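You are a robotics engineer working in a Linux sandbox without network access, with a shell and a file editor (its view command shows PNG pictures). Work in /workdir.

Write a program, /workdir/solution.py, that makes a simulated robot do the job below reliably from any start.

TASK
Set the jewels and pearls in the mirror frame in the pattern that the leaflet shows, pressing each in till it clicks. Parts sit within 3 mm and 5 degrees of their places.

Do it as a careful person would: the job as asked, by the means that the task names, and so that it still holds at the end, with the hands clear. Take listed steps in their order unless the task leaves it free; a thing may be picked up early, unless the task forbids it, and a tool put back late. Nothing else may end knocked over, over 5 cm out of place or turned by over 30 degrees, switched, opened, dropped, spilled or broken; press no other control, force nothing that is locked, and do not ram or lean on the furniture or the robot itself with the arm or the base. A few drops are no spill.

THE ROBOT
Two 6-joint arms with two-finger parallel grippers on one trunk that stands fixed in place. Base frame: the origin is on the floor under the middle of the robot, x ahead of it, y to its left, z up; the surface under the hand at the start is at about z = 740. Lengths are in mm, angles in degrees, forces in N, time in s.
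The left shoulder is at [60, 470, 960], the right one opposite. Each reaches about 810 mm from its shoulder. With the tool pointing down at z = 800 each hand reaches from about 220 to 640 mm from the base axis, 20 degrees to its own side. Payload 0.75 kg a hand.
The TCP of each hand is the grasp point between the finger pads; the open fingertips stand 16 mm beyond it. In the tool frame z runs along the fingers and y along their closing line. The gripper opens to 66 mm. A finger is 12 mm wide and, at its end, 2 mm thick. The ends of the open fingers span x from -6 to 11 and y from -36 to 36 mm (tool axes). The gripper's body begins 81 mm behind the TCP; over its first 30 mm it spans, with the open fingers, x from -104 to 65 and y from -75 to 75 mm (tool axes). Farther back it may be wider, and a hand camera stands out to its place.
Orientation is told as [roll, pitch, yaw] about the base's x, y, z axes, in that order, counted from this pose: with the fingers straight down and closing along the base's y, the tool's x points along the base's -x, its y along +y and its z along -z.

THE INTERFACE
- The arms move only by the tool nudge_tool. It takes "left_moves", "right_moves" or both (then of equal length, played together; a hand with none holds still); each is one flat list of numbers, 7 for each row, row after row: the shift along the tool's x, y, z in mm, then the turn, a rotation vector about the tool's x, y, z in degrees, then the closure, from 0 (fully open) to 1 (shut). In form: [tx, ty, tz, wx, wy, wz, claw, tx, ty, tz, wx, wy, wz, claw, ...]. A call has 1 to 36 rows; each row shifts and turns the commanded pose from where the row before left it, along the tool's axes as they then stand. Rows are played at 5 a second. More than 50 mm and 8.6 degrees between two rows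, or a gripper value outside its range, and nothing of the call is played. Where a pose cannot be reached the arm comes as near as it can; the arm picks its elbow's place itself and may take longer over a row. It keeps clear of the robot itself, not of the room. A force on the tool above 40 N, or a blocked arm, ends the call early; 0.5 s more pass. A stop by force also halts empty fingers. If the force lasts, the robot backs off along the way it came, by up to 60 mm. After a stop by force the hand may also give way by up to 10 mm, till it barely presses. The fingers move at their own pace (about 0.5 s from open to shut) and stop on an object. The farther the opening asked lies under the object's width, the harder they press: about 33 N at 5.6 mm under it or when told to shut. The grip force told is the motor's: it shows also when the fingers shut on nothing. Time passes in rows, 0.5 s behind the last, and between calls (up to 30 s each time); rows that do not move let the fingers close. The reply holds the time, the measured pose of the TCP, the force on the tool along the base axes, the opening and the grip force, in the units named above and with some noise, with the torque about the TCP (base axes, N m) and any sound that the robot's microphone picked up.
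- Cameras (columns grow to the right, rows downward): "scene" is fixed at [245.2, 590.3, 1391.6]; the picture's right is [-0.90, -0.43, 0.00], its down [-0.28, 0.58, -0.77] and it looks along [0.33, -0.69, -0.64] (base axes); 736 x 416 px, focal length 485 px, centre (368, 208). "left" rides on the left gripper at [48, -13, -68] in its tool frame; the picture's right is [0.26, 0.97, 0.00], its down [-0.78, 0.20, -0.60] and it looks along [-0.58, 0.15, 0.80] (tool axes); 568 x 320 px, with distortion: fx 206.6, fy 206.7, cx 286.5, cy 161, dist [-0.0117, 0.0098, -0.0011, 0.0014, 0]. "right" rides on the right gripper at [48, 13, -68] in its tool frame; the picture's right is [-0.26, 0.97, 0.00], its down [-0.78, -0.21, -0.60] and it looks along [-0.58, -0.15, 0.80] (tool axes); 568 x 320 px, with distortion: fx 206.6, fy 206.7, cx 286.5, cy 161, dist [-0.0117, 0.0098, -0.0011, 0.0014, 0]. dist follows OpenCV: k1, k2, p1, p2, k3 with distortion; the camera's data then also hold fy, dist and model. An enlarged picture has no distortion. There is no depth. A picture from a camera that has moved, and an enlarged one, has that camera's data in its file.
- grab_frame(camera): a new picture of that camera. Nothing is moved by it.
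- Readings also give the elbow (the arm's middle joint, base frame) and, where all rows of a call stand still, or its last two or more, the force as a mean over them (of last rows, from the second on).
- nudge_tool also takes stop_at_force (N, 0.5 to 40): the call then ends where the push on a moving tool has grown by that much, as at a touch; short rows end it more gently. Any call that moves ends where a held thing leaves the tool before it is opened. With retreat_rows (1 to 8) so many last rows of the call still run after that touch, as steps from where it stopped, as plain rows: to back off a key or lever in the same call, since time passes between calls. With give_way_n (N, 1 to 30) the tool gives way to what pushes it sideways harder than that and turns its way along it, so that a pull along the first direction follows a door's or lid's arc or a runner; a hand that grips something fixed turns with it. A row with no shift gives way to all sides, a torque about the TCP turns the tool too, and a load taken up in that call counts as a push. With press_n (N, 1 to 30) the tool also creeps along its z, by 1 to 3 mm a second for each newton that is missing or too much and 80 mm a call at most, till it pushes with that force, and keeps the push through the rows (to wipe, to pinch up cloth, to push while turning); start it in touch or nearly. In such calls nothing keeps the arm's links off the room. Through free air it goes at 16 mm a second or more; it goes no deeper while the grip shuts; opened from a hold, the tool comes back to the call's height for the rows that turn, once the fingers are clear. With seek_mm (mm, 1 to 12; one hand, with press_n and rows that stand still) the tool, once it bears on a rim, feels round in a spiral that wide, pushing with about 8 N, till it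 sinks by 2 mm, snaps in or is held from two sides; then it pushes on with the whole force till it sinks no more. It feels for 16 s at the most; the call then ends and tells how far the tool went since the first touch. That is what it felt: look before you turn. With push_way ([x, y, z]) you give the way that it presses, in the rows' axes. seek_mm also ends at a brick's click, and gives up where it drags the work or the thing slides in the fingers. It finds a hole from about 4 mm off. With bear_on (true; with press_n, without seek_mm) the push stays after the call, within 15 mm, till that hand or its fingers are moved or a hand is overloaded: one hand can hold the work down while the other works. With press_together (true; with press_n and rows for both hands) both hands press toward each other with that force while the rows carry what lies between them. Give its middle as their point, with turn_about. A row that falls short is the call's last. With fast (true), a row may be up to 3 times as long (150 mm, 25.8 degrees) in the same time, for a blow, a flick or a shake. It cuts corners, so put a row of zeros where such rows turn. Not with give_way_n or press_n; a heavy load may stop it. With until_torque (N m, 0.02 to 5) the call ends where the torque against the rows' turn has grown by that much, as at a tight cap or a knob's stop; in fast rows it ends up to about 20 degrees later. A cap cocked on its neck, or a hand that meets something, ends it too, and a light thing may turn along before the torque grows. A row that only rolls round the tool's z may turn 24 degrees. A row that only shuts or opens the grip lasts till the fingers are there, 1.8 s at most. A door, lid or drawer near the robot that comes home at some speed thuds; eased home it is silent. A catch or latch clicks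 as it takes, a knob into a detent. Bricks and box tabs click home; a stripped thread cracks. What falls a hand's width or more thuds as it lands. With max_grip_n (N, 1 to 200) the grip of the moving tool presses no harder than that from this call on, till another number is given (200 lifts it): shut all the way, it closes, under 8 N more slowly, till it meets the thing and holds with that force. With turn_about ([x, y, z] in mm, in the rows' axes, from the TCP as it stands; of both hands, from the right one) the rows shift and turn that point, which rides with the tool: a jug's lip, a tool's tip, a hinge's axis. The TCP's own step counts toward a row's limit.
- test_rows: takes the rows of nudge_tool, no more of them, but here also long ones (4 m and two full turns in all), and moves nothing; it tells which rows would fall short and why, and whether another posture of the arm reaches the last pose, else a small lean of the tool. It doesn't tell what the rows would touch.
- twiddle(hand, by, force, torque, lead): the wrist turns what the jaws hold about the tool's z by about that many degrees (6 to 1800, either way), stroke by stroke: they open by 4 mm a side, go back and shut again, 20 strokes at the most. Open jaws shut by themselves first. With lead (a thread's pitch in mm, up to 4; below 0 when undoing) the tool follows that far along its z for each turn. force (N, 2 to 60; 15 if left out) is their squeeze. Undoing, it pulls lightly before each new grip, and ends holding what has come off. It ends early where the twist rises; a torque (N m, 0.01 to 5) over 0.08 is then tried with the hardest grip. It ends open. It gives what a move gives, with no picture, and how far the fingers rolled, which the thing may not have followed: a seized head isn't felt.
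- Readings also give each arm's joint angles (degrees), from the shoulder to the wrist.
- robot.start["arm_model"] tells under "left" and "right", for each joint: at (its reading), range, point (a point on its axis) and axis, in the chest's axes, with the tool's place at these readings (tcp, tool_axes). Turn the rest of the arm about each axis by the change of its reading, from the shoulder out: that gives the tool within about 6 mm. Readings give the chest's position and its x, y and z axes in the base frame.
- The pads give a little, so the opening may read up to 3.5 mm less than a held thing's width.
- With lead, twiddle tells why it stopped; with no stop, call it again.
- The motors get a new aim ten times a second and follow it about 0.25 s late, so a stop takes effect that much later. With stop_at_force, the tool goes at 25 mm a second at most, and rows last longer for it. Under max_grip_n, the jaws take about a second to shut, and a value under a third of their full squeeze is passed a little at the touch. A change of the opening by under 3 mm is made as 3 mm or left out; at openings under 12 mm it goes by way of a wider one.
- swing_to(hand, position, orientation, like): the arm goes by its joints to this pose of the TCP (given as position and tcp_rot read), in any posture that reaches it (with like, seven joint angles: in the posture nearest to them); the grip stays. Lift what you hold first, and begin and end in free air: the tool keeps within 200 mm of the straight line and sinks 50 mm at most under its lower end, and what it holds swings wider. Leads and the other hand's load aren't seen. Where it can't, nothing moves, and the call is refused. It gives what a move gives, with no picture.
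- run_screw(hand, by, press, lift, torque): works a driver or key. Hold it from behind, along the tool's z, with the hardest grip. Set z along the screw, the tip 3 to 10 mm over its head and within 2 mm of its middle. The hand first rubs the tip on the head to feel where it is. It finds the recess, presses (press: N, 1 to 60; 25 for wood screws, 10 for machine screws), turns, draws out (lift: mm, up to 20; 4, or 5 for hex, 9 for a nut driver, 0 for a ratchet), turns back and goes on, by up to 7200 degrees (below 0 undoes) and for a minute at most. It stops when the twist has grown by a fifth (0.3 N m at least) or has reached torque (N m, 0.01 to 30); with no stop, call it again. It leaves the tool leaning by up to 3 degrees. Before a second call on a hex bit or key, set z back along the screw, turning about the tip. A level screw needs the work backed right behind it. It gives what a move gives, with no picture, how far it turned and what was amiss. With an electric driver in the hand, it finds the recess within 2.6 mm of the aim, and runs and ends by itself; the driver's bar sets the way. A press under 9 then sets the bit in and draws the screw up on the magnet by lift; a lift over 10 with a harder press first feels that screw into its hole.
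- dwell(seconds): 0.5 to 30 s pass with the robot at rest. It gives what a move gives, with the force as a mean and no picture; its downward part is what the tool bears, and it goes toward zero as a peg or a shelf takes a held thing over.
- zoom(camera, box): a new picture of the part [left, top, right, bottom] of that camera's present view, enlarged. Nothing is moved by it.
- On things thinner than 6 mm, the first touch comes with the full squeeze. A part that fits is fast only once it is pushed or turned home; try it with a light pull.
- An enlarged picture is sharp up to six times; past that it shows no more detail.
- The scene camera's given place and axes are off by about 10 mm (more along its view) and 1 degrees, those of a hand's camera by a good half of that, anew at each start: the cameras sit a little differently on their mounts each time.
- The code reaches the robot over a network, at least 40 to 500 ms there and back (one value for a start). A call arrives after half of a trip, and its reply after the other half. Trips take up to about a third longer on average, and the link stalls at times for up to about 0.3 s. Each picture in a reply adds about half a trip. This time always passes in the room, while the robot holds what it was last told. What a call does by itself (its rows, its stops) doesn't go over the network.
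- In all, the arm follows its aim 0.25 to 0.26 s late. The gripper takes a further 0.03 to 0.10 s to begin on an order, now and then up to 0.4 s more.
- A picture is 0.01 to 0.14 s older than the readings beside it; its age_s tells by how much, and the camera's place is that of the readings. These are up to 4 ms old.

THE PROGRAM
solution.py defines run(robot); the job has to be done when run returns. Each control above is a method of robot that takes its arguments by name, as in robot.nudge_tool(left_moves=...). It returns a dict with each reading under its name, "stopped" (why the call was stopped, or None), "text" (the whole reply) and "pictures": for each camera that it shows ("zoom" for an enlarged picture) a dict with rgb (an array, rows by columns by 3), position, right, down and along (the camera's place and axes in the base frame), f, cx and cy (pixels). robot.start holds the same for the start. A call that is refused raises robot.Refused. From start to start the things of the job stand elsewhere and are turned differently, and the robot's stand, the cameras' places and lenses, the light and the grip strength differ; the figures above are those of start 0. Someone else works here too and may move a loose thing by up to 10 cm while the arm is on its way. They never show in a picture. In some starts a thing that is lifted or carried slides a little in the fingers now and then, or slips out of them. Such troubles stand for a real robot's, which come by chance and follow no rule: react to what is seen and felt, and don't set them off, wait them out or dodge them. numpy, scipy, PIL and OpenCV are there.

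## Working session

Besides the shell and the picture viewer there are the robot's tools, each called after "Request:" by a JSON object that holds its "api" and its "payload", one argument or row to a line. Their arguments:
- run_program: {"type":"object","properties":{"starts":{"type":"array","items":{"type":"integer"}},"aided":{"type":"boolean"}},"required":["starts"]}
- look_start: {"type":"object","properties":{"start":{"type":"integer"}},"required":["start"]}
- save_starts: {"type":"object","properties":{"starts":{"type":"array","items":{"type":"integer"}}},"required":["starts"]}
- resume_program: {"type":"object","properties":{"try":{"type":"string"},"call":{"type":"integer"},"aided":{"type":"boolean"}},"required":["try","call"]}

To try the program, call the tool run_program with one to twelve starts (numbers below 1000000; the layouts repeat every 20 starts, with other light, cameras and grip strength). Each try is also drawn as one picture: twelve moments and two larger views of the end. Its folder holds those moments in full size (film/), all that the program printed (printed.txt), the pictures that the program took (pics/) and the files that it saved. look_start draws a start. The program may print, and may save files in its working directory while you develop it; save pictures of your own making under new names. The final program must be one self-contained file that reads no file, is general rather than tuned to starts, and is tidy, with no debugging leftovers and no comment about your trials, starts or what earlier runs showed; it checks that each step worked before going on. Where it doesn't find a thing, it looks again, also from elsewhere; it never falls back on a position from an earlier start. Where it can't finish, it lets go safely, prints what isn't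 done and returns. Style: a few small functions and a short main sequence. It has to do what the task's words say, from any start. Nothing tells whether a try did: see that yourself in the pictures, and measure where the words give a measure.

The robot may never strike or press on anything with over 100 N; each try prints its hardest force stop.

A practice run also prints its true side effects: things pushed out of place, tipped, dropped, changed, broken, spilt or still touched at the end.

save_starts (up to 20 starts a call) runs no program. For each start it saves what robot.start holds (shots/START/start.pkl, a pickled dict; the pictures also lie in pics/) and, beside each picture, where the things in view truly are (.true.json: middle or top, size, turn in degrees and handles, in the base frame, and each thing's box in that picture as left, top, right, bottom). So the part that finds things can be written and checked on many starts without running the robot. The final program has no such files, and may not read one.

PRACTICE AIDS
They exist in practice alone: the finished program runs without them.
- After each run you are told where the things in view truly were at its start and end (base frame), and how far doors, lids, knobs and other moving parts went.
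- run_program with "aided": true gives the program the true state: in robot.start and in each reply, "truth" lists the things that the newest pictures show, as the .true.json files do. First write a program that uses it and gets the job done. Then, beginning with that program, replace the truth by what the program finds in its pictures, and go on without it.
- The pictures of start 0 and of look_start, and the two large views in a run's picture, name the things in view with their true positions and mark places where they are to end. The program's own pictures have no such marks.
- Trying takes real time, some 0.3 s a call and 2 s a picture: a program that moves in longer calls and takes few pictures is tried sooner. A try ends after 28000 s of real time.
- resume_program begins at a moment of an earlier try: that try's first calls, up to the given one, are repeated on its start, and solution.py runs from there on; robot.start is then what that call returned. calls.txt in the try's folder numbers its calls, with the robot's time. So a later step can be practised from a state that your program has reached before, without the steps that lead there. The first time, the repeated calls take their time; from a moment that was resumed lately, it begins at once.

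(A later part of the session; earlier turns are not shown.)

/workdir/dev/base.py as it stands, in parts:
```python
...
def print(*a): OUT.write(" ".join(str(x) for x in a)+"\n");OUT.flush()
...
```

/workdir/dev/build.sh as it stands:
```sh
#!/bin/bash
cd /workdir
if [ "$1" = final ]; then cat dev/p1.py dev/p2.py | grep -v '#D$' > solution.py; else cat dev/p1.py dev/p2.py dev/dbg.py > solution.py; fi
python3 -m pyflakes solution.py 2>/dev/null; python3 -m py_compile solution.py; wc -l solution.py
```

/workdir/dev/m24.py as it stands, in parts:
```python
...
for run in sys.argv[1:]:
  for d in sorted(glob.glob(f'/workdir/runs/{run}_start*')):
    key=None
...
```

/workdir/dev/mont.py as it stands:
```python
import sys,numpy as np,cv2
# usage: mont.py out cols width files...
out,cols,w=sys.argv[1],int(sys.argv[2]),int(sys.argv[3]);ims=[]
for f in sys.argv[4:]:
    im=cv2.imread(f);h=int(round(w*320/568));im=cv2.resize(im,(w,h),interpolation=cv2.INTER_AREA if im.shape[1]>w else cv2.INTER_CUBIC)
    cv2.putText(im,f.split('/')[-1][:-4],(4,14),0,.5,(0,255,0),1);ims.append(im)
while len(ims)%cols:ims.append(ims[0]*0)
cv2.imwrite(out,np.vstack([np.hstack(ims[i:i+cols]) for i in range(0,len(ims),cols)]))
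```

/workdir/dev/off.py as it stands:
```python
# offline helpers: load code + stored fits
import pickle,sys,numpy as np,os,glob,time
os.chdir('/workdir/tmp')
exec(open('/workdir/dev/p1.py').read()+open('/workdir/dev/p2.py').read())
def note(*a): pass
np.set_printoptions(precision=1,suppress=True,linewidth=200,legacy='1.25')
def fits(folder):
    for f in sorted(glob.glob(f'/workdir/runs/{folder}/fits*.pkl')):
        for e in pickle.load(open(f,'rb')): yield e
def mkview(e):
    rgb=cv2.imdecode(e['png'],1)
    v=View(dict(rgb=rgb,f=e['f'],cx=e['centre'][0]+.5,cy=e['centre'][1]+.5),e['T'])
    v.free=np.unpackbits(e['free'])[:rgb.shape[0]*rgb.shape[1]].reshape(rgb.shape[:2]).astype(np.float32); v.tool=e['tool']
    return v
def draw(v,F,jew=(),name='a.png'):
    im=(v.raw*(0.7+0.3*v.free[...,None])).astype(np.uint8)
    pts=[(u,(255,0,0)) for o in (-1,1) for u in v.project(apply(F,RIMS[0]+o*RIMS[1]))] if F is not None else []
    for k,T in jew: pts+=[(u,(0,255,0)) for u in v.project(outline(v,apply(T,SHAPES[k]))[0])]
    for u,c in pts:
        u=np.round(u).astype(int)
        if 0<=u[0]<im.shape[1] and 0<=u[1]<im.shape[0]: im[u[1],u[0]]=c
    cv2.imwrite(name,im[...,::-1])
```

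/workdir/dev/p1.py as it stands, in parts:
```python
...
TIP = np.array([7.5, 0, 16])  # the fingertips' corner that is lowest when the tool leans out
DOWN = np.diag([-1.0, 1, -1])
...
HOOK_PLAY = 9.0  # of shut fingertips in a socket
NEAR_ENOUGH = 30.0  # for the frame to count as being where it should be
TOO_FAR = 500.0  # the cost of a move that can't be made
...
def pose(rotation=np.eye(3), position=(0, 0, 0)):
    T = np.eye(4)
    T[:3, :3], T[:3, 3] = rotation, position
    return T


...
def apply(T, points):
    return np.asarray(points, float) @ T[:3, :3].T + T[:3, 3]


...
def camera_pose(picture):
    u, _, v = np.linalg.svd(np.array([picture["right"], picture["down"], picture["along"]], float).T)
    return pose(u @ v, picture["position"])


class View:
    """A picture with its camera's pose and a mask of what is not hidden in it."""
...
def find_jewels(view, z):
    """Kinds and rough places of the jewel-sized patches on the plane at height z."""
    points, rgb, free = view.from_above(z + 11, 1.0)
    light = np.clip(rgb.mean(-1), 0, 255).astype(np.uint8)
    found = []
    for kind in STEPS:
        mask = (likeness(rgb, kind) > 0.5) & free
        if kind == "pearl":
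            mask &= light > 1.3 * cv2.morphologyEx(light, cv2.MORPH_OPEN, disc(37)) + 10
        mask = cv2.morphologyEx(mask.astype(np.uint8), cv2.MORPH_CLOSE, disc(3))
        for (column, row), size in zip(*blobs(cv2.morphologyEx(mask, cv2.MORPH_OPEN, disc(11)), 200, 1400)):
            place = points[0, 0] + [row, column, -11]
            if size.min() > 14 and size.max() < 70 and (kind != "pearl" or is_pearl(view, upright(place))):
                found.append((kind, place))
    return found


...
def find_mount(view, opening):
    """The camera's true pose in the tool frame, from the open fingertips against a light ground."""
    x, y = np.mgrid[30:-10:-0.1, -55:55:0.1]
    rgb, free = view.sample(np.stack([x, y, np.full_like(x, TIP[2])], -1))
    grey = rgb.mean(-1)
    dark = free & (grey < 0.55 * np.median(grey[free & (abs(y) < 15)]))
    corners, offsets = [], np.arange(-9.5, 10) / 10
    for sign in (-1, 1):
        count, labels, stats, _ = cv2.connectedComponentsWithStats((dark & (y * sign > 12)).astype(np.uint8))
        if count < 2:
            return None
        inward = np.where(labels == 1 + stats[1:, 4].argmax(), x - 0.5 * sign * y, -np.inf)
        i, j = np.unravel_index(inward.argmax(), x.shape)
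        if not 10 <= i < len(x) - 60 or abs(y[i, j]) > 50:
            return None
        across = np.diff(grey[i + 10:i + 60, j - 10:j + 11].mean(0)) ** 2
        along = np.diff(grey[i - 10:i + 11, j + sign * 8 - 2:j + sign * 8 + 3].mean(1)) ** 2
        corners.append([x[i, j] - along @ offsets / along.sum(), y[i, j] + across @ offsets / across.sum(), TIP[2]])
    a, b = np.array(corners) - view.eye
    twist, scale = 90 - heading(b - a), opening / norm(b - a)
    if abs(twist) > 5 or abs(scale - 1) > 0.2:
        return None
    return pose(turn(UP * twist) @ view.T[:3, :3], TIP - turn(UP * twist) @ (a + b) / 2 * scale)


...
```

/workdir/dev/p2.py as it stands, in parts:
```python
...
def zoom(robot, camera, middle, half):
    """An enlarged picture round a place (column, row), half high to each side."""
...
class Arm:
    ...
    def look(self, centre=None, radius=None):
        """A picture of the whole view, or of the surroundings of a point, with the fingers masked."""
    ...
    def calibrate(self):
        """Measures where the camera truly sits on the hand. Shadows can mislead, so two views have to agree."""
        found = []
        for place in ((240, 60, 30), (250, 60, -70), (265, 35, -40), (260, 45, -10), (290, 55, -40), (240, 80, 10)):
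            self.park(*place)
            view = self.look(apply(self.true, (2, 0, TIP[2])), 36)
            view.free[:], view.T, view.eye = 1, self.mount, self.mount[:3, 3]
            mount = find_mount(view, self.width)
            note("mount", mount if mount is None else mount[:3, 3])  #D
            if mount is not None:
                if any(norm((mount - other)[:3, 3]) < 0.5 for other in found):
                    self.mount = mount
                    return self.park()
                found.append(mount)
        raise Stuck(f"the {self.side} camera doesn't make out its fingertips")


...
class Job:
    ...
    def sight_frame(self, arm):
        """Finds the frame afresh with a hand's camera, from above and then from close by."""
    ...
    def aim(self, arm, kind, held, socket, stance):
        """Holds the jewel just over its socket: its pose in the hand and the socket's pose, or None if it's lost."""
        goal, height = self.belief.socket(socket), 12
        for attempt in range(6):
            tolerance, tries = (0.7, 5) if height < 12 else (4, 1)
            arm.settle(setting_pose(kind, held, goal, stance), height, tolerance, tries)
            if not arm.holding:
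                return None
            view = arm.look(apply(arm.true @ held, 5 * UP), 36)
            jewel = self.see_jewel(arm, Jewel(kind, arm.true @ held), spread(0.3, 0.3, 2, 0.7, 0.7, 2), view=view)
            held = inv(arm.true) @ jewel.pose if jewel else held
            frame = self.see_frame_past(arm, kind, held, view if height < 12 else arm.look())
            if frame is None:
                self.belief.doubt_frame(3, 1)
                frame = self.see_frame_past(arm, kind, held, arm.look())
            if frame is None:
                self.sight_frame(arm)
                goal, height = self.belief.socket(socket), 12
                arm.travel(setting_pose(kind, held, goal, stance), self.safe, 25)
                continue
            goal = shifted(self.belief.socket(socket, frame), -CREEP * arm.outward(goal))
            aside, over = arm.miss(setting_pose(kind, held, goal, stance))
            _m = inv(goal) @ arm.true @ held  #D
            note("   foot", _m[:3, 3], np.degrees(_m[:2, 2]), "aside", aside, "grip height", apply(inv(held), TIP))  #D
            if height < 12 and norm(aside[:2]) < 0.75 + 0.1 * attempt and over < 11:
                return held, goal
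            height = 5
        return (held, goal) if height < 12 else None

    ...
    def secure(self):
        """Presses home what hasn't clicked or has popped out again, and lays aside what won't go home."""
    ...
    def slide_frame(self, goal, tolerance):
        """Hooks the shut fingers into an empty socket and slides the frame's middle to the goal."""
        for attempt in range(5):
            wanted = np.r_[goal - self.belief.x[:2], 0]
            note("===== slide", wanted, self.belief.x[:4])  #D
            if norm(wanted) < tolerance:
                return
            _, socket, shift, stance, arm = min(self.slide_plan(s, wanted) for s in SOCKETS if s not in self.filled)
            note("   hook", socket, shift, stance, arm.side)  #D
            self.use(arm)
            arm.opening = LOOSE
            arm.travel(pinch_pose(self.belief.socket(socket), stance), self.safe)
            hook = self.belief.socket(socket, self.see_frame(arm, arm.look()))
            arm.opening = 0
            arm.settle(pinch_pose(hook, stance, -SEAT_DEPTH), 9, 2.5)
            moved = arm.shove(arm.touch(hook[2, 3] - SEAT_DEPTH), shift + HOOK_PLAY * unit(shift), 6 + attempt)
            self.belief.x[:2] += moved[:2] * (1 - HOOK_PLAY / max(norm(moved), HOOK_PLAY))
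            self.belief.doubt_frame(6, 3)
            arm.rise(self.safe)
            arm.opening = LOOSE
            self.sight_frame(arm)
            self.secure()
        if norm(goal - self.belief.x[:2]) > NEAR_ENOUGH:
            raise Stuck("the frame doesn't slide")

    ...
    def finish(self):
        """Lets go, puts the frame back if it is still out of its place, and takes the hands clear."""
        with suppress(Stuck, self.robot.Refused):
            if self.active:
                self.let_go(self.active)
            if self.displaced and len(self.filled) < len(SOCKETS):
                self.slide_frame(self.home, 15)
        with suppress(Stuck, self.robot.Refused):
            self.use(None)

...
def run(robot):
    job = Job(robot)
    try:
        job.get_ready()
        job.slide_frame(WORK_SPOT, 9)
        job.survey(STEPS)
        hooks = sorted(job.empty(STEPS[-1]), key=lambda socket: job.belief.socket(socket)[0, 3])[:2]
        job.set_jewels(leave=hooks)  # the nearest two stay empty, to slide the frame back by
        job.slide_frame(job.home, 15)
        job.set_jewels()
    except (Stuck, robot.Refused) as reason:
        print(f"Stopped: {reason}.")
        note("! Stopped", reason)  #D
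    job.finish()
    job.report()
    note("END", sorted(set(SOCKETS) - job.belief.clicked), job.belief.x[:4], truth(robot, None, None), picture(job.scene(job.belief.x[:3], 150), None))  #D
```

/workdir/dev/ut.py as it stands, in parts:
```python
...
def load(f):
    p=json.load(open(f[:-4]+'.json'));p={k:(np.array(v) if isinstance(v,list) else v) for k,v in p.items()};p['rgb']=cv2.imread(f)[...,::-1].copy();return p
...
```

```bash
cd /workdir && for s in 163 168; do echo == $s; grep -n -B7 -A3 'passed its limit' runs/023_start$s/out.txt | cut -c1-230 | head -75; done
```

```text
== 163
791-.touch r 816 tip [468.9 -69.5 768.1] lag [-0.6  2.7  6.3  0.6 -0.3  0.1] F [-0.2 -1.1  3.2] w 0.00
792-.touch r 817 tip [468.  -70.4 765.1] lag [-0.9  2.4  5.9  0.6 -0.3  0.1] F [-2.  -1.4  3.2] w 0.00
793-.touch r 817 tip [467.6 -71.  762.8] lag [-0.7  2.3  6.2  0.5 -0.3  0.2] F [-1.7 -2.2  1.7] w 0.00
794-.touch r 818 tip [466.6 -72.6 757.5] lag [-1.1  1.4  3.5  0.3 -0.1  0.2] F [-4.8 -5.   2.6] w 0.00
795-.touch r 819 tip [466.7 -72.6 757.5] lag [-0.4  2.   6.   0.5 -0.3  0.2] F [-6.7 -5.6  2.8] w 0.00
796-.touch r 820 tip [466.6 -72.6 757.5] lag [ 0.2  2.6  8.5  0.6 -0.4  0.2] F [-8.8 -8.4  5.3] w 0.00
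797-.shove r 821 tip [470.4 -69.1 757.3] lag [-7.3 -0.3  6.8 -0.7  1.1  0.5] F [-10.5 -10.8  13.1] w 0.00
798:.shove r 822 tip [472.4 -69.5 757.6] lag [-9.6 -3.2  7.4 -1.   1.4  0.2] F [ 5.2  6.9 -0.2] w 0.00 stopped in row 1 (right hand): the force on the tool passed its limit at 40 N (the readings are from after the stop); the comma
799-.shove r 823 tip [472.7 -69.3 757.5] lag [-0.5  1.8  5.   0.2  0.3  0.3] F [5.2 5.7 8.4] w 0.00
800-.rise r 825 tip [477.7 -63.1 781.7] lag [ -6.7  -3.  -15.7  -1.3   1.3   0.4] F [ 2.1  3.2 -4.6] w 0.00
801-.rise r 826 tip [483.3 -56.5 802.6] lag [ -5.7  -0.9 -15.5  -1.1   1.4   0.2] F [ 0.   0.7 -5.4] w 0.00
--
812-.touch r 838 tip [471.6 -65.1 769.7] lag [-0.5  4.6  6.7  0.7 -0.6  0. ] F [3.  3.5 3.4] w 0.00
813-.touch r 838 tip [471.5 -66.8 767.5] lag [ 0.1  3.6  7.   0.6 -0.6  0.1] F [-2.5 -2.8  2.2] w 0.00
814-.touch r 839 tip [470.8 -67.3 765.4] lag [-0.1  3.7  7.4  0.6 -0.6  0.1] F [-1.1  0.5  3.1] w 0.00
815-.touch r 840 tip [470.1 -68.  762.6] lag [-0.2  3.6  7.2  0.6 -0.6  0.1] F [-4.2 -3.3  2.6] w 0.00
816-.touch r 841 tip [468.8 -69.7 758.7] lag [-0.9  2.5  5.9  0.3 -0.3  0.1] F [-6.6 -6.4  2.6] w 0.00
817-.touch r 842 tip [468.9 -69.5 757.8] lag [-0.2  3.3  7.5  0.6 -0.6  0.1] F [-7.2 -7.3  4.8] w 0.00
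818-.shove r 843 tip [471.6 -66.5 757.5] lag [-8.1  0.7  7.6 -0.5  0.6  0.4] F [-20.7 -19.1  12.4] w 0.00
819:.shove r 844 tip [472.5 -67.1 757.6] lag [-10.6  -1.8   7.9  -1.1   1.4   0.3] F [-5.7 -4.3 -0.1] w 0.00 stopped in row 1 (right hand): the force on the tool passed its limit at 40 N (the readings are from after the stop); the
820-.shove r 845 tip [472.9 -66.8 757.5] lag [-0.6  2.8  4.2 -0.1  0.1  0.4] F [7.7 7.9 6.8] w 0.00
821-.rise r 847 tip [480.  -58.9 785.2] lag [ -4.7  -0.5 -13.2  -0.9   1.    0.3] F [ 5.9  6.5 -4.2] w 0.00
822-.rise r 848 tip [484.5 -55.  804.4] lag [ -3.9  -0.1 -11.2  -0.7   0.8   0.3] F [ 9.9 11.7 -2.4] w 0.00
--
834-.touch r 861 tip [471.4 -65.6 767. ] lag [-1.2  2.1  4.7  0.2 -0.9  0.4] F [-5.9 -6.5  2.4] w 0.00
835-.touch r 862 tip [469.9 -66.1 762.6] lag [-2.2  2.2  2.9  0.3 -0.3  0.4] F [-11.9 -11.1   1.6] w 0.00
836-.touch r 863 tip [470.6 -65.6 762.8] lag [-0.9  3.4  5.5  0.7 -0.7  0.4] F [-0.2  0.   1.6] w 0.00
837-.touch r 864 tip [469.8 -67.4 758.8] lag [-1.1  2.1  4.1  0.3 -0.3  0.4] F [-9.3 -9.4  2. ] w 0.00
838-.touch r 865 tip [469.9 -67.6 758. ] lag [-0.4  2.5  5.8  0.5 -0.6  0.1] F [-11.4 -12.1   4. ] w 0.00
839-.touch r 866 tip [469.9 -67.6 758. ] lag [ 0.3  3.1  8.4  0.5 -0.5  0.1] F [-11.7 -11.6   6. ] w 0.00
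840-.shove r 867 tip [472.8 -64.6 758.1] lag [-7.3  0.8  8.7 -0.7  0.6  0.3] F [-21.9 -19.9  13.6] w 0.00
841:.shove r 868 tip [472.5 -64.7 758.3] lag [-11.3  -1.3   9.3  -1.2   1.6   0.4] F [-5.2 -6.5  0.9] w 0.00 stopped in row 1 (right hand): the force on the tool passed its limit at 40 N (the readings are from after the stop); the
842-.shove r 869 tip [472.7 -64.7 758.1] lag [-0.6  1.9  3.9 -0.   0.   0.4] F [4.7 6.3 7.9] w 0.00
843-.rise r 870 tip [480.4 -58.9 783. ] lag [ -4.1  -3.2 -15.7  -1.1   0.8   0.2] F [ 3.1  2.8 -4.4] w 0.00
844-.rise r 871 tip [484.1 -55.2 800. ] lag [ -4.6  -3.6 -18.1  -1.3   1.2   0.1] F [ 1.5  1.  -5.2] w 0.00
--
856-.touch r 884 tip [470.4 -66.5 765.5] lag [-0.3  1.7  3.   0.1 -0.8  0.3] F [-11.2 -11.8   2.4] w 0.00
857-.touch r 885 tip [470.1 -66.9 763.8] lag [-0.1  1.9  3.9  0.1 -0.9  0.4] F [-11.3 -11.3   2.1] w 0.00
858-.touch r 886 tip [470.1 -67.4 761.2] lag [ 0.6  2.   3.8  0.1 -0.8  0.4] F [-12.1 -11.    1.7] w 0.00
859-.touch r 886 tip [469.7 -68.1 758.8] lag [ 0.7  2.   3.9  0.2 -0.8  0.4] F [-11.5 -10.7   2.7] w 0.00
860-.touch r 888 tip [469.8 -68.1 758.7] lag [ 1.4  2.6  6.3  0.4 -1.   0.4] F [-4.9 -5.2  5.1] w 0.00
861-.touch r 888 tip [469.8 -68.  758.7] lag [ 2.   3.2  8.8  0.5 -1.2  0.3] F [-11.1 -10.4   6.3] w 0.00
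862-.shove r 890 tip [473.4 -64.1 758.5] lag [-4.2  2.2 10.6 -0.  -0.   0.1] F [-19.4 -17.5  12.7] w 0.00
863:.shove r 891 tip [473.1 -63.7 758.6] lag [-9.4  0.4 11.2 -0.6  1.1  0.3] F [-5.3 -5.4 -0.2] w 0.00 stopped in row 1 (right hand): the force on the tool passed its limit at 40 N (the readings are from after the stop); the comma
864-.shove r 892 tip [473.3 -63.6 758.6] lag [ 1.2  2.2  4.5  0.4 -0.4  0.2] F [8.9 9.  6.2] w 0.00
865-.rise r 893 tip [479.1 -59.1 783.1] lag [ -3.9  -4.1 -14.8  -1.3   1.    0.1] F [-0.7 -0.7 -5.2] w 0.00
866-.rise r 894 tip [484.3 -53.8 802.5] lag [ -2.9  -3.  -14.8  -1.3   1.    0.1] F [ 0.7  1.2 -5.1] w 0.00
== 168
798-.touch r 762 tip [457.8 -69.9 766.1] lag [ 0.9 -0.4  3.6 -0.  -0.  -0.3] F [-2.9 -1.2  2.4] w 0.00
799-.touch r 763 tip [456.4 -70.7 763. ] lag [ 0.1 -0.7  2.9 -0.1  0.1 -0.3] F [-7.4 -7.2  2.4] w 0.00
800-.touch r 764 tip [456.7 -70.3 762.3] lag [ 1.   0.4  4.7  0.2 -0.1 -0.3] F [2.3 3.4 2.4] w 0.00
801-.touch r 765 tip [456.3 -71.1 760.4] lag [ 1.1  0.1  5.3  0.2 -0.2 -0.3] F [-1.8 -1.1  4.8] w 0.00
802-.touch r 766 tip [456.4 -71.2 760.4] lag [ 1.8  0.7  7.8  0.4 -0.4 -0.3] F [-0.7 -0.2  7.4] w 0.00
803-.touch r 766 tip [456.4 -71.1 760.3] lag [ 2.4  1.3 10.2  0.4 -0.4 -0.3] F [-9.8 -9.6 10.5] w 0.00
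804-.shove r 767 tip [461.6 -67.2 760.4] lag [-6.2  1.4  7.6 -0.4  0.9  0.2] F [-17.1 -16.1  12.8] w 0.00
805:.shove r 769 tip [462.6 -67.6 760.7] lag [-10.7  -2.1   8.   -1.2   2.   -0.1] F [0.1 1.1 0.2] w 0.00 stopped in row 1 (right hand): the force on the tool passed its limit at 40 N (the readings are from after the stop); the co
806-.shove r 770 tip [463.1 -67.  760.5] lag [ 1.9  0.8  5.8  0.1 -0.2  0.1] F [7.3 6.8 8.9] w 0.00
807-.rise r 771 tip [466.6 -60.1 783.7] lag [ -5.6  -3.4 -15.6  -1.2   1.2   0. ] F [ 0.3  0.5 -5.4] w 0.00
808-.rise r 772 tip [472.  -54.6 803.9] lag [ -4.7  -2.5 -16.7  -1.2   1.2   0. ] F [ 1.   0.4 -6.5] w 0.00
--
821-.touch r 785 tip [460.6 -67.5 768.5] lag [ 1.2  3.4  7.6  0.6 -0.7  0.2] F [-1.9 -0.9  3.4] w 0.00
822-.touch r 786 tip [460.2 -68.1 766.2] lag [ 1.4  3.3  7.7  0.6 -0.8  0.2] F [ 0.  -0.1  3.5] w 0.00
823-.touch r 786 tip [459.6 -68.7 762.8] lag [ 1.4  3.4  6.8  0.6 -0.8  0.2] F [ 0.3 -0.6  3.2] w 0.00
824-.touch r 787 tip [458.8 -69.3 760.7] lag [ 1.1  3.3  7.2  0.6 -0.7  0.2] F [-8.3 -8.3  3.6] w 0.00
825-.touch r 788 tip [458.9 -69.3 760.6] lag [ 1.8  3.9  9.6  0.7 -0.9  0.2] F [ 0. -1.  7.] w 0.00
826-.shove r 789 tip [462.5 -66.2 760.3] lag [-7.9  3.6  7.3 -0.5  0.3  0.8] F [-16.  -13.9  12.4] w 0.00
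827-.shove r 790 tip [462.7 -66.1 760.2] lag [-11.8   1.4   7.3  -1.    1.3   0.7] F [-26.7 -23.8  16.2] w 0.00
828:.shove r 791 tip [465.6 -65.6 760.6] lag [-12.7   2.4   6.8  -1.    1.5   0.8] F [12.6 11.6  0.8] w 0.00 stopped in row 1 (right hand): the force on the tool passed its limit at 40 N (the readings are from after the stop); the
829-.shove r 792 tip [465.5 -65.7 760.7] lag [ 0.5  2.5  4.3  0.3 -0.1 -0. ] F [12.4 11.4  3.2] w 0.00
830-.rise r 793 tip [470.8 -61.8 785.6] lag [ -5.1  -4.7 -15.1  -1.5   1.3   0.1] F [ 6.5  7.6 -4.4] w 0.00
831-.rise r 794 tip [474.6 -56.6 805.4] lag [ -5.4  -3.5 -14.8  -1.4   1.6  -0. ] F [ 4.6  3.3 -4.2] w 0.00
--
844-.touch r 806 tip [462.4 -66.6 764.7] lag [-2.2  1.1  3.6 -0.  -0.   0.2] F [-8.  -7.6  3. ] w 0.00
845-.touch r 807 tip [462.2 -66.5 764.3] lag [-1.9  1.8  5.7  0.2 -0.2  0.2] F [-0.3 -0.2  2.7] w 0.00
846-.touch r 808 tip [460.8 -67.8 760.5] lag [-2.7  1.1  4.4 -0.1  0.   0.1] F [-10.7  -9.9   2.9] w 0.00
847-.touch r 809 tip [461.1 -67.5 760.4] lag [-1.8  2.   6.8  0.1 -0.2  0.1] F [4.2 4.  5.3] w 0.00
848-.touch r 810 tip [461.1 -67.6 760.4] lag [-1.3  2.4  9.3  0.3 -0.4  0.1] F [-9.  -9.9  6.9] w 0.00
849-.shove r 811 tip [465.9 -64.5 760.2] lag [-8.9  3.   9.3 -0.2  0.7  0.6] F [-18.8 -16.9  12.2] w 0.00
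850-.shove r 812 tip [466.1 -64.3 760. ] lag [-13.7   0.4   9.3  -0.9   1.4   0.6] F [-25.5 -23.1  17.8] w 0.00
851:.shove r 812 tip [466.9 -64.5 760.4] lag [-16.6   0.4   8.6  -1.5   2.1   0.8] F [-0.3 -1.3  1.3] w 0.10 stopped in row 1 (right hand): the force on the tool passed its limit at 40 N (the readings are from after the stop); the
852-.shove r 813 tip [467.3 -64.3 760.3] lag [-1.8  1.5  4.6  0.   0.5  0.1] F [5.  6.1 8.2] w 0.10
853-.rise r 815 tip [473.8 -57.2 787.2] lag [ -6.3  -2.4 -13.1  -0.9   1.1   0.3] F [ 0.7  1.1 -4. ] w 0.00
854-.rise r 816 tip [478.1 -54.  801.8] lag [ -5.7  -2.8 -16.2  -1.2   1.2   0.1] F [ 2.8  3.1 -4.7] w 0.00
--
867-.touch r 829 tip [462.  -65.3 765.5] lag [-1.2  0.8  3.9  0.2 -0.2 -0.2] F [-11.7 -11.6   2. ] w 0.00
868-.touch r 830 tip [462.5 -65.  764.3] lag [-0.1  1.7  5.2  0.4 -0.4 -0.1] F [-2.7 -3.7  2.3] w 0.00
869-.touch r 831 tip [462.7 -64.8 762.5] lag [ 0.7  2.5  6.   0.6 -0.6 -0.1] F [-5.9 -6.6  2.6] w 0.00
870-.touch r 832 tip [462.  -65.3 760.9] lag [ 0.5  2.6  6.8  0.6 -0.6 -0.1] F [-4.  -4.3  3.2] w 0.00
871-.touch r 832 tip [462.  -65.7 760.3] lag [ 1.2  2.9  8.7  0.7 -0.7 -0.1] F [-6.5 -6.7  4.1] w 0.00
872-.shove r 834 tip [466.3 -62.1 760.1] lag [-6.7  4.4  9.8  0.2  0.2  0.5] F [-17.6 -16.2  11.5] w 0.00
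873-.shove r 834 tip [466.5 -62.  760. ] lag [-11.5   2.1   9.9  -0.7   1.1   0.6] F [-26.5 -24.   17.6] w 0.00
874:.shove r 835 tip [466.7 -62.3 760.4] lag [-15.3   2.2   9.3  -1.1   1.8   0.6] F [ 0.1 -0.1  1.4] w 0.00 stopped in row 1 (right hand): the force on the tool passed its limit at 40 N (the readings are from after the stop); the
875-.shove r 836 tip [467.1 -62.  760.2] lag [0.4 2.  3.7 0.4 0.1 0.2] F [7.  9.  6.1] w 0.10
876-.rise r 838 tip [472.8 -56.3 784.9] lag [ -4.8  -3.3 -16.3  -1.2   1.2   0.3] F [ 0.6 -0.2 -5. ] w 0.00
877-.rise r 839 tip [477.3 -51.4 805.4] lag [ -4.5  -2.6 -15.8  -1.    1.1   0.2] F [ 0.4  0.7 -5.5] w 0.00
```

```bash
cd /workdir && cat > dev/m37.py <<'E'
import glob,re,sys,numpy as np
for run in sys.argv[1:]:
  for d in sorted(glob.glob(f'/workdir/runs/{run}_start*')):
    out=[];cur=None
    for l in open(d+'/out.txt'):
        if l.startswith('===== slide'):
            w=[float(x) for x in re.findall(r'-?\d+\.?\d*',l)[:2]]; cur=dict(w=w,F=[],stop=0,h='');out.append(cur)
        elif l.startswith('   hook'): cur['h']=re.search(r'\(.*?\)',l).group().replace(' ','')+l.split()[-1][0]
        elif l.startswith('.shove'):
            F=[float(x) for x in re.search(r'F \[(.*?)\]',l).group(1).split()]; cur['F'].append(np.linalg.norm(F)); cur['stop']+='limit' in l
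    print(d[-7:],' '.join('[%d,%d]'%tuple(c['w'])+(c['h']+'F%d/%d'%(max(c['F']),len(c['F']))+'!'*c['stop'] if c['F'] else ' |') for c in out))
E
python3 dev/m37.py 021 022 023
```

```text
tart140 
tart141 [-64,18](-2,1)lF25/20 [-8,-4](-2,-1)rF23/6 [2,-1] | [4,1] | [70,-16](-2,1)lF38/18 [3,11] |
tart142 [-62,10](-2,0)rF22/16 [-33,15](-2,1)lF26/10 [0,3] | [61,-6](-2,1)lF33/16 [0,10] |
tart143 [-70,4](-2,0)rF24/14 [-43,11](-2,1)lF23/15 [1,-3] | [73,-6](-2,1)lF35/21 [-8,7] |
tart144 [-64,11](-2,0)rF22/12 [-40,16](-2,1)lF25/14 [-2,0] | [63,-8](-2,1)lF33/15 [15,13](-2,-1)rF33/8 [1,4] |
tart145 [-66,9](-2,0)rF23/15 [-35,16](-2,1)lF24/11 [0,-1] | [66,-10](-2,1)lF34/18 [5,12] |
tart146 [-65,12](-2,0)rF24/9 [-50,16](-2,1)lF25/14 [-2,-4] | [64,-16](-2,1)lF34/15 [4,13] |
tart147 [-69,1](-2,0)rF24/11 [-43,11](-2,1)lF24/16 [5,-4] | [77,-8](-2,1)lF32/16 [11,17](-2,-1)rF37/8 [-1,6] |
tart148 [-65,4](-2,0)rF24/16 [-30,14](-2,1)lF22/11 [0,0] | [66,-3](-2,1)lF31/14 [17,16](-2,-1)rF34/9 [0,4] |
tart149 [-73,16](-2,0)rF24/10 [-55,20](-2,1)lF24/18 [2,-7] | [77,-22](-2,1)lF31/23 [-1,11] |
tart150 [-60,8](-2,0)rF24/14 [-29,11](-2,1)lF22/10 [-1,-2] | [60,-7](-2,1)lF30/14 [7,13](-2,-1)rF32/7 [1,8] |
tart151 [-71,10](-2,0)rF24/12 [-44,15](-2,1)lF23/13 [1,-6] | [74,-18](-2,1)lF35/19 [2,13] |
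tart126 [-65,15](-2,1)lF24/18 [-4,-6] | [62,-22](-2,1)lF32/20 [-3,6] |
tart140 [-71,11](-2,0)rF24/12 [-49,17](-2,1)lF24/16 [-5,-2] | [65,-8](-2,1)lF33/16 [13,16](-2,-1)rF35/8 [0,7] |
tart152 [-71,12](-2,0)rF22/11 [-51,19](-2,1)lF23/16 [-1,-2] | [71,-16](-2,1)lF33/22 [4,13] |
tart153 [-74,22](-2,1)lF25/20 [-3,-6] | [73,-27](-2,1)lF32/23 [0,6] |
tart154 [-66,9](-2,0)rF24/10 [-47,13](-2,1)lF22/15 [-1,-3] | [66,-10](-2,1)lF36/16 [0,10] |
tart155 [-69,11](-2,0)rF24/10 [-48,16](-2,1)lF23/16 [-3,-2] | [69,-12](-2,1)lF31/17 [5,14](-2,-1)rF35/5 [-1,9] |
tart156 [-72,10](-2,0)rF26/12 [-50,15](-2,1)lF25/17 [-1,-3] | [72,-13](-2,1)lF33/19 [-9,6] |
tart157 [-69,9](-2,0)rF24/15 [-36,14](-2,1)lF23/12 [-1,-1] | [70,-13](-2,1)lF32/17 [7,15](-2,-1)rF34/4 [1,10] |
tart158 [-68,11](-2,0)rF24/19 [-12,11](-2,2)lF21/6 [-2,0] | [69,-8](-2,1)lF35/15 [22,18](-2,-1)rF31/11 [-5,4] |
tart159 [-62,18](-2,1)lF22/5 [-56,16](-2,1)lF24/17 [-2,-6] | [61,-22](-2,1)lF33/19 [2,10] |
tart140 [-73,14](-2,0)rF24/11 [-57,18](-2,1)lF24/19 [1,-6] | [75,-17](-2,1)lF34/19 [-7,9] |
tart152 [-72,13](-2,0)rF23/11 [-50,20](-2,1)lF24/16 [-1,-3] | [73,-15](-2,1)lF19/8 [74,-15](-2,1)lF34/19 [8,15](-2,-1)rF32/7 [0,9] |
tart160 [-69,18](-2,0)rF24/6 [-63,18](-2,1)lF25/20 [-6,-5] | [63,-24](-2,1)lF29/22 [-2,9] |
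tart161 [-61,21](-2,1)lF24/16 [-4,-5] | [57,-25](-2,1)lF36/16 [-4,6] |
tart162 [-65,15](-2,1)lF24/19 [-5,-6](-2,-2)rF19/4 [0,-4] | [68,-18](-2,1)lF34/14 [3,15](-2,-1)rF37/5 [-1,12] |
tart163 [-70,1](-2,0)rF25/14 [-38,10](-2,1)lF22/13 [-2,0] | [68,-1](-2,1)lF33/15 [15,22](-2,-1)rF19/3! [14,19](-2,-1)rF30/3! [12,17](-2,-1)rF32/3! [12,16](-2,-1)rF29/3!
tart164 [-66,9](-2,0)rF27/20 [3,7] | [71,1](-2,-1)rF26/16 [27,-20](-2,1)lF38/13 [-1,-3] |
tart165 [-64,11](-2,0)rF23/12 [-43,17](-2,1)lF23/13 [0,-2] | [67,-13](-2,1)lF33/19 [7,16](-2,-1)rF36/7 [-3,10] |
tart166 [-65,12](-2,1)lF24/20 [-4,-6] | [62,-18](-2,1)lF31/17 [0,10] |
tart167 
tart168 [-65,8](-2,0)rF24/14 [-37,14](-2,1)lF23/14 [1,-2] | [67,-10](-2,1)lF33/16 [16,17](-2,-1)rF26/3! [15,15](-2,-1)rF39/4! [13,13](-2,-1)rF38/4! [11,11](-2,-1)rF39/4!
tart169 [-73,14](-2,0)rF24/10 [-54,18](-2,1)lF24/17 [0,-5] | [76,-16](-2,1)lF35/19 [3,9] |
```

View /workdir/runs/023_start163/film.png

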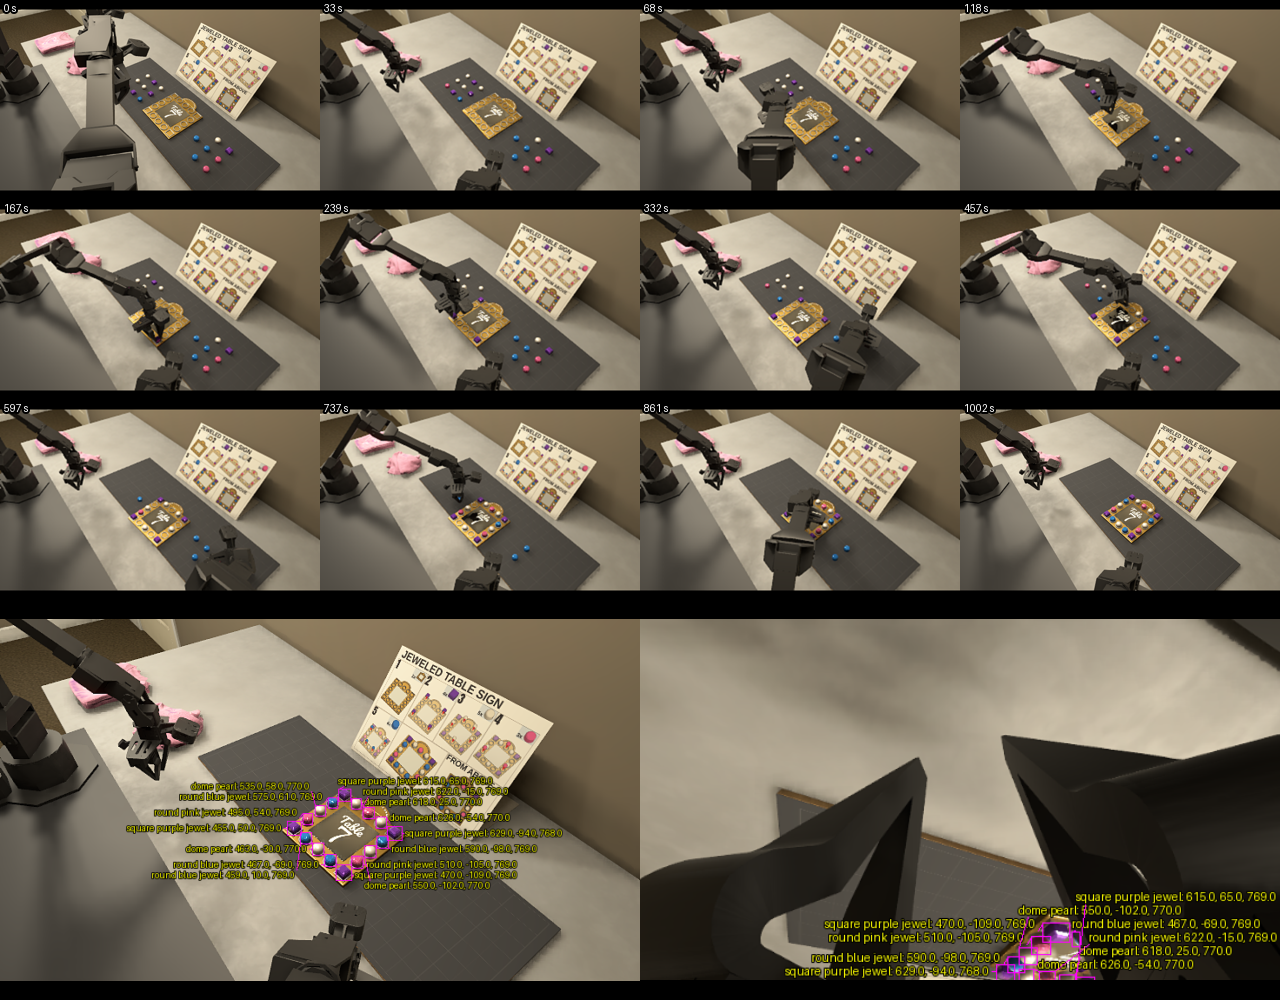

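```bash
cd /workdir && ls runs/023_start163 runs/023_start163/film | head -60; cat runs/023_start163/printed.txt | head; ls start0/pics
```

```text
runs/023_start163:
calls.txt
d001.jpg
d002.jpg
d003.jpg
d004.jpg
d005.jpg
d006.jpg
d007.jpg
d008.jpg
d009.jpg
d010.jpg
d011.jpg
d012.jpg
d013.jpg
d014.jpg
d015.jpg
d016.jpg
d017.jpg
d018.jpg
d019.jpg
d020.jpg
d021.jpg
d022.jpg
d023.jpg
d024.jpg
d025.jpg
d026.jpg
d027.jpg
d028.jpg
d029.jpg
d030.jpg
d031.jpg
d032.jpg
d033.jpg
d034.jpg
d035.jpg
d036.jpg
d037.jpg
d038.jpg
d039.jpg
d040.jpg
d041.jpg
d042.jpg
d043.jpg
d044.jpg
d045.jpg
d046.jpg
d047.jpg
d048.jpg
d049.jpg
d050.jpg
d051.jpg
d052.jpg
d053.jpg
d054.jpg
d055.jpg
d056.jpg
d057.jpg
d058.jpg
Every jewel has clicked in its place.
000_left.json
000_left.png
000_right.json
000_right.png
000_scene.json
000_scene.png
```

```bash
cd /workdir && python3 - <<'E'
p=open('dev/p1.py').read()
p=p.replace("x, y = np.mgrid[30:-10:-0.1, -55:55:0.1]","x, y = np.mgrid[35:-25:-0.1, -62:62:0.1]")
p=p.replace("(dark & (y * sign > 12))","(dark & (y * sign > 8))")
p=p.replace("or abs(y[i, j]) > 50:","or abs(y[i, j]) > 58:")
p=p.replace("abs(scale - 1) > 0.2:","abs(scale - 1) > 0.33:")
p=p.replace("NEAR_ENOUGH = 30.0","NEAR_ENOUGH = 35.0")
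open('dev/p1.py','w').write(p)
p=open('dev/p2.py').read()
p=p.replace("view = self.look(apply(self.true, (2, 0, TIP[2])), 36)","view = self.look(apply(self.true, (2, 0, TIP[2])), 36 + 2 * k)")
p=p.replace("""        found = []
        for place in ((240, 60, 30), (250, 60, -70), (265, 35, -40), (260, 45, -10), (290, 55, -40), (240, 80, 10)):
""","""        places = (240, 60, 30), (250, 60, -70), (265, 35, -40), (260, 45, -10), (290, 55, -40), (240, 80, 10)
        found = []
        for k, place in enumerate(places):
""")
p=p.replace("self.slide_frame(self.home, 15)","self.slide_frame(self.home, 25)").replace("job.slide_frame(job.home, 15)","job.slide_frame(job.home, 25)")
p=p.replace("""            self.sight_frame(arm)
            self.secure()
        if norm(goal""","""            self.sight_frame(arm)
            self.secure()
            tolerance = NEAR_ENOUGH if norm(moved) < HOOK_PLAY and attempt > 0 else tolerance
        if norm(goal""")
open('dev/p2.py','w').write(p)
E
cat > dev/m38.py <<'E'
# find_mount on all recorded calibration pictures, against what the run logged
exec(open('/workdir/dev/off.py').read())
import json
from PIL import Image
np.set_printoptions(precision=1)
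bad=0;n=0
for d in sorted(sum((glob.glob('/workdir/runs/%s*'%a) for a in sys.argv[1:]),[])):
    L=pickle.load(open(d+'/log.pkl','rb')); z=sorted(glob.glob(d+'/pics/*zoom.json')); k=-1; i=0; row=[]
    for l in open(d+'/out.txt'):
        if l.startswith('.'): k+=1
        if l.startswith('mount'):
            r,s=L[k]['r'],L[k]['side']; j=json.load(open(z[i])); rgb=np.array(Image.open(z[i][:-5]+'.png').convert('RGB')); i+=1
            read=pose(Rotation.from_euler('xyz',r[s+'_tcp_rot'],degrees=True).as_matrix()@DOWN,r[s+'_position'])
            pic=dict(j,rgb=rgb); m=find_mount(View(pic,inv(read)@camera_pose(pic)),r[s+'_grip_width'])
            old=None if 'None' in l else np.array([float(x) for x in l[5:].strip().strip('[]').split()]); n+=1
            if (m is None)!=(old is None) or m is not None and norm(m[:3,3]-old)>0.5: row.append((s[0],i,old,None if m is None else m[:3,3]))
    if row: print(d[-12:],*row)
print(n)
E
python3 dev/m38.py 018 019 021 022 023
```

```text
018_start121 ('r', 5, array([ 53.9,  14.1, -72.2]), None)
018_start124 ('l', 2, array([ 47.2, -14.8, -71.2]), None)
018_start125 ('r', 5, array([ 42.2,  12.2, -69.2]), None)
018_start127 ('l', 2, array([ 46.4, -17.2, -69.8]), None)
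018_start128 ('r', 5, array([ 48.7,   7.4, -68.7]), None)
018_start129 ('r', 4, array([ 44.9,  15.1, -69.2]), None)
018_start131 ('l', 2, array([ 44.7,  -5.1, -66.8]), None)
018_start132 ('l', 2, array([ 48.3, -17. , -65.8]), None)
019_start131 ('l', 2, array([ 44.7,  -5.1, -66.8]), None)
019_start134 ('l', 2, array([ 47.3, -15.3, -74.7]), None) ('r', 3, None, array([ 58.2,  10. , -75.4]))
019_start135 ('l', 2, array([ 44. ,  -8.2, -62.4]), None)
019_start136 ('l', 2, array([ 48.1, -15.1, -67.6]), None)
019_start137 ('l', 2, array([ 44.5, -15.5, -58.3]), None) ('r', 4, array([ 46.9,  15.7, -67.4]), None)
021_start140 ('l', 2, array([ 47.6, -13.7, -67.5]), None)
021_start141 ('l', 2, array([ 46.3,  -6.1, -65. ]), None) ('r', 4, array([ 35.5,  10. , -56.4]), array([ 28.7,   5.6, -46.3]))
021_start142 ('r', 5, array([ 49.2,  13.5, -62.3]), None)
021_start143 ('l', 2, array([ 45.9, -12.7, -57.7]), None) ('r', 4, array([ 46.6,  13.2, -63.7]), None)
021_start144 ('l', 2, array([ 43.8, -13.3, -58.9]), None)
021_start146 ('r', 5, array([ 49.4,  18.9, -70.8]), None)
021_start147 ('l', 2, array([ 44.8,  -8.3, -68.7]), None) ('r', 4, array([ 47. ,  20.1, -67.1]), None)
021_start148 ('l', 2, array([ 47. , -14. , -70.3]), None) ('r', 4, array([ 50.8,   9. , -67.9]), None)
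021_start149 ('r', 4, array([ 50.9,  13.5, -76.8]), None)
021_start150 ('l', 2, array([ 39.9, -11.7, -57.8]), None) ('r', 4, array([ 48.2,  10.3, -58.5]), None)
022_start140 ('l', 2, array([ 47.6, -13.7, -67.5]), None)
022_start152 ('l', 2, array([ 45.9, -13.6, -68.7]), None) ('r', 4, array([ 42.6,   7.4, -68.9]), None)
022_start153 ('l', 2, array([ 47.3, -17. , -72. ]), None)
022_start155 ('r', 5, array([ 51. ,  11.5, -69.4]), None)
022_start157 ('l', 2, array([ 41.5,  -6. , -58.1]), None)
022_start158 ('l', 2, array([ 44.3, -10.2, -68.2]), None)
022_start159 ('l', 2, array([ 43.7, -15.1, -63.9]), None)
023_start140 ('l', 2, array([ 47.6, -13.7, -67.5]), None)
023_start152 ('l', 2, array([ 45.9, -13.6, -68.7]), None) ('r', 4, array([ 42.6,   7.4, -68.9]), None)
023_start161 ('l', 2, array([ 52.6, -12.2, -66.1]), None) ('r', 4, array([ 44.4,   5.6, -65.1]), None)
023_start162 ('l', 2, array([ 43.4, -12.8, -62.3]), None)
023_start163 ('l', 2, array([ 49.7, -11. , -66.7]), None) ('r', 4, array([ 43. ,  11.4, -69.1]), None)
023_start164 ('r', 5, array([ 40.8,  17.9, -66.6]), None)
023_start165 ('l', 2, array([ 53.3,  -9.3, -62.4]), None)
023_start167 ('l', 1, None, array([ 57.9, -18.7, -57.8])) ('l', 3, None, array([ 57.7, -18.7, -58. ])) ('l', 4, None, array([ 57.7, -18.8, -58. ])) ('l', 6, None, array([ 57.8, -18.7, -57.9]))
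023_start168 ('r', 5, array([ 43.5,  17.5, -63.1]), None)
023_start169 ('l', 2, array([ 53.4, -12. , -80.3]), None) ('r', 4, array([ 52.1,  15.3, -81.2]), None)
245
```

```bash
cd /workdir && cp dev/p1.py /tmp/p1.bak && for v in 's/y \* sign > 8/y * sign > 14/' 's/y \* sign > 8/y * sign > 14/;s/-62:62/-55:55/;s/> 58:/> 51:/' 's/y \* sign > 8/y * sign > 14/;s/x - 0.5 \* sign \* y/x - 0.25 * sign * y/' 's/free & (abs(y) < 15)/free \& (abs(y) < 15) \& (x > -10)/'; do sed "$v" /tmp/p1.bak > dev/p1.py; echo "== $v"; python3 dev/m38.py 021 022 023 | cut -c1-150 | tail -12; done; cp /tmp/p1.bak dev/p1.py; python3 dev/mont.py /tmp/m.png 3 600 runs/023_start16{1,2,3,9}/pics/00[45]_zoom.png runs/021_start14{1,3}/pics/00[45]_zoom.png 2>&1 | tail -1
```

```text
== s/y \* sign > 8/y * sign > 14/
022_start159 ('l', 2, array([ 43.7, -15.1, -63.9]), None)
023_start140 ('l', 2, array([ 47.6, -13.7, -67.5]), None)
023_start152 ('l', 2, array([ 45.9, -13.6, -68.7]), None) ('r', 4, array([ 42.6,   7.4, -68.9]), None)
023_start161 ('l', 2, array([ 52.6, -12.2, -66.1]), None) ('r', 4, array([ 44.4,   5.6, -65.1]), None)
023_start162 ('l', 2, array([ 43.4, -12.8, -62.3]), None)
023_start163 ('l', 2, array([ 49.7, -11. , -66.7]), None) ('r', 4, array([ 43. ,  11.4, -69.1]), None)
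023_start164 ('r', 5, array([ 40.8,  17.9, -66.6]), None)
023_start165 ('l', 2, array([ 53.3,  -9.3, -62.4]), None)
023_start167 ('l', 1, None, array([ 57.9, -18.7, -57.8])) ('l', 3, None, array([ 57.7, -18.7, -58. ])) ('l', 4, None, array([ 57.7, -18.8, -58. ])) ('
023_start168 ('r', 5, array([ 43.5,  17.5, -63.1]), None)
023_start169 ('l', 2, array([ 53.4, -12. , -80.3]), None) ('r', 4, array([ 52.1,  15.3, -81.2]), None)
157
== s/y \* sign > 8/y * sign > 14/;s/-62:62/-55:55/;s/> 58:/> 51:/
021_start151 ('l', 2, None, array([ 39.7, -13.7, -56. ]))
022_start126 ('r', 5, None, array([ 49.8,  17.3, -75.8]))
022_start159 ('r', 4, None, array([ 53.1,  20.8, -66.2]))
023_start164 ('r', 5, array([ 40.8,  17.9, -66.6]), None)
023_start167 ('l', 1, None, array([ 57.9, -18.7, -57.8])) ('l', 2, None, array([ 57.7, -18.8, -57.9])) ('l', 3, None, array([ 57.7, -18.7, -58. ])) ('
157
== s/y \* sign > 8/y * sign > 14/;s/x - 0.5 \* sign \* y/x - 0.25 * sign * y/
023_start140 ('l', 2, array([ 47.6, -13.7, -67.5]), None)
023_start152 ('l', 2, array([ 45.9, -13.6, -68.7]), None) ('r', 4, array([ 42.6,   7.4, -68.9]), None)
023_start160 ('r', 5, array([ 41.4,   9. , -70.3]), None)
023_start161 ('l', 2, array([ 52.6, -12.2, -66.1]), None) ('r', 4, array([ 44.4,   5.6, -65.1]), None)
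023_start162 ('l', 2, array([ 43.4, -12.8, -62.3]), None)
023_start163 ('l', 2, array([ 49.7, -11. , -66.7]), None) ('r', 4, array([ 43. ,  11.4, -69.1]), None)
023_start164 ('r', 5, array([ 40.8,  17.9, -66.6]), None)
023_start165 ('l', 2, array([ 53.3,  -9.3, -62.4]), None) ('r', 4, array([ 37.7,  13. , -60. ]), array([ 27.9,   4.9, -43.5]))
023_start167 ('l', 1, None, array([ 57.9, -18.7, -57.8])) ('l', 3, None, array([ 57.7, -18.7, -58. ])) ('l', 4, None, array([ 57.7, -18.8, -58. ])) ('
023_start168 ('r', 5, array([ 43.5,  17.5, -63.1]), None)
023_start169 ('l', 2, array([ 53.4, -12. , -80.3]), None) ('r', 4, array([ 52.1,  15.3, -81.2]), None)
157
== s/free & (abs(y) < 15)/free \& (abs(y) < 15) \& (x > -10)/
022_start159 ('l', 2, array([ 43.7, -15.1, -63.9]), None)
023_start140 ('l', 2, array([ 47.6, -13.7, -67.5]), None)
023_start152 ('l', 2, array([ 45.9, -13.6, -68.7]), None) ('r', 4, array([ 42.6,   7.4, -68.9]), None)
023_start161 ('l', 2, array([ 52.6, -12.2, -66.1]), None) ('r', 4, array([ 44.4,   5.6, -65.1]), None)
023_start162 ('l', 2, array([ 43.4, -12.8, -62.3]), None)
023_start163 ('l', 2, array([ 49.7, -11. , -66.7]), None) ('r', 4, array([ 43. ,  11.4, -69.1]), None)
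023_start164 ('r', 5, array([ 40.8,  17.9, -66.6]), None)
023_start165 ('l', 2, array([ 53.3,  -9.3, -62.4]), None)
023_start167 ('l', 1, None, array([ 57.9, -18.7, -57.8])) ('l', 3, None, array([ 57.7, -18.7, -58. ])) ('l', 4, None, array([ 57.7, -18.8, -58. ])) ('
023_start168 ('r', 5, array([ 43.5,  17.5, -63.1]), None)
023_start169 ('l', 2, array([ 53.4, -12. , -80.3]), None) ('r', 4, array([ 52.1,  15.3, -81.2]), None)
157
```

```bash
cd /workdir && sed -i 's/y \* sign > 8/y * sign > 12/;s/-62:62/-55:55/;s/> 58:/> 53:/' dev/p1.py && python3 - <<'E'
p=open('dev/p2.py').read()
p=p.replace("36 + 2 * k)","38)")
p=p.replace("""        places = (240, 60, 30), (250, 60, -70), (265, 35, -40), (260, 45, -10), (290, 55, -40), (240, 80, 10)
        found = []
        for k, place in enumerate(places):
""","""        found = []
        for place in ((240, 60, 30), (250, 60, -70), (265, 35, -40), (260, 45, -10), (290, 55, -40), (240, 80, 10)):
""")
open('dev/p2.py','w').write(p)
E
python3 dev/m38.py 018 019 021 022 023 | cut -c1-200; dev/build.sh
```

```text
018_start121 ('l', 2, None, array([ 44.2, -13.3, -63.5]))
018_start126 ('r', 5, None, array([ 49.8,  17.4, -75.9]))
018_start131 ('l', 2, array([ 44.7,  -5.1, -66.8]), None)
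019_start134 ('r', 3, None, array([ 58.2,  10. , -75.4]))
019_start135 ('l', 2, array([ 44. ,  -8.2, -62.4]), None)
021_start151 ('l', 2, None, array([ 39.7, -13.7, -56. ]))
022_start126 ('r', 5, None, array([ 49.8,  17.3, -75.8]))
022_start159 ('r', 4, None, array([ 53.1,  20.8, -66.2]))
023_start164 ('r', 5, array([ 40.8,  17.9, -66.6]), None)
023_start167 ('l', 1, None, array([ 57.9, -18.7, -57.8])) ('l', 2, None, array([ 57.7, -18.8, -57.9])) ('l', 3, None, array([ 57.7, -18.7, -58. ])) ('l', 4, None, array([ 57.7, -18.8, -58. ])) ('l', 6
245
1422 solution.py
```

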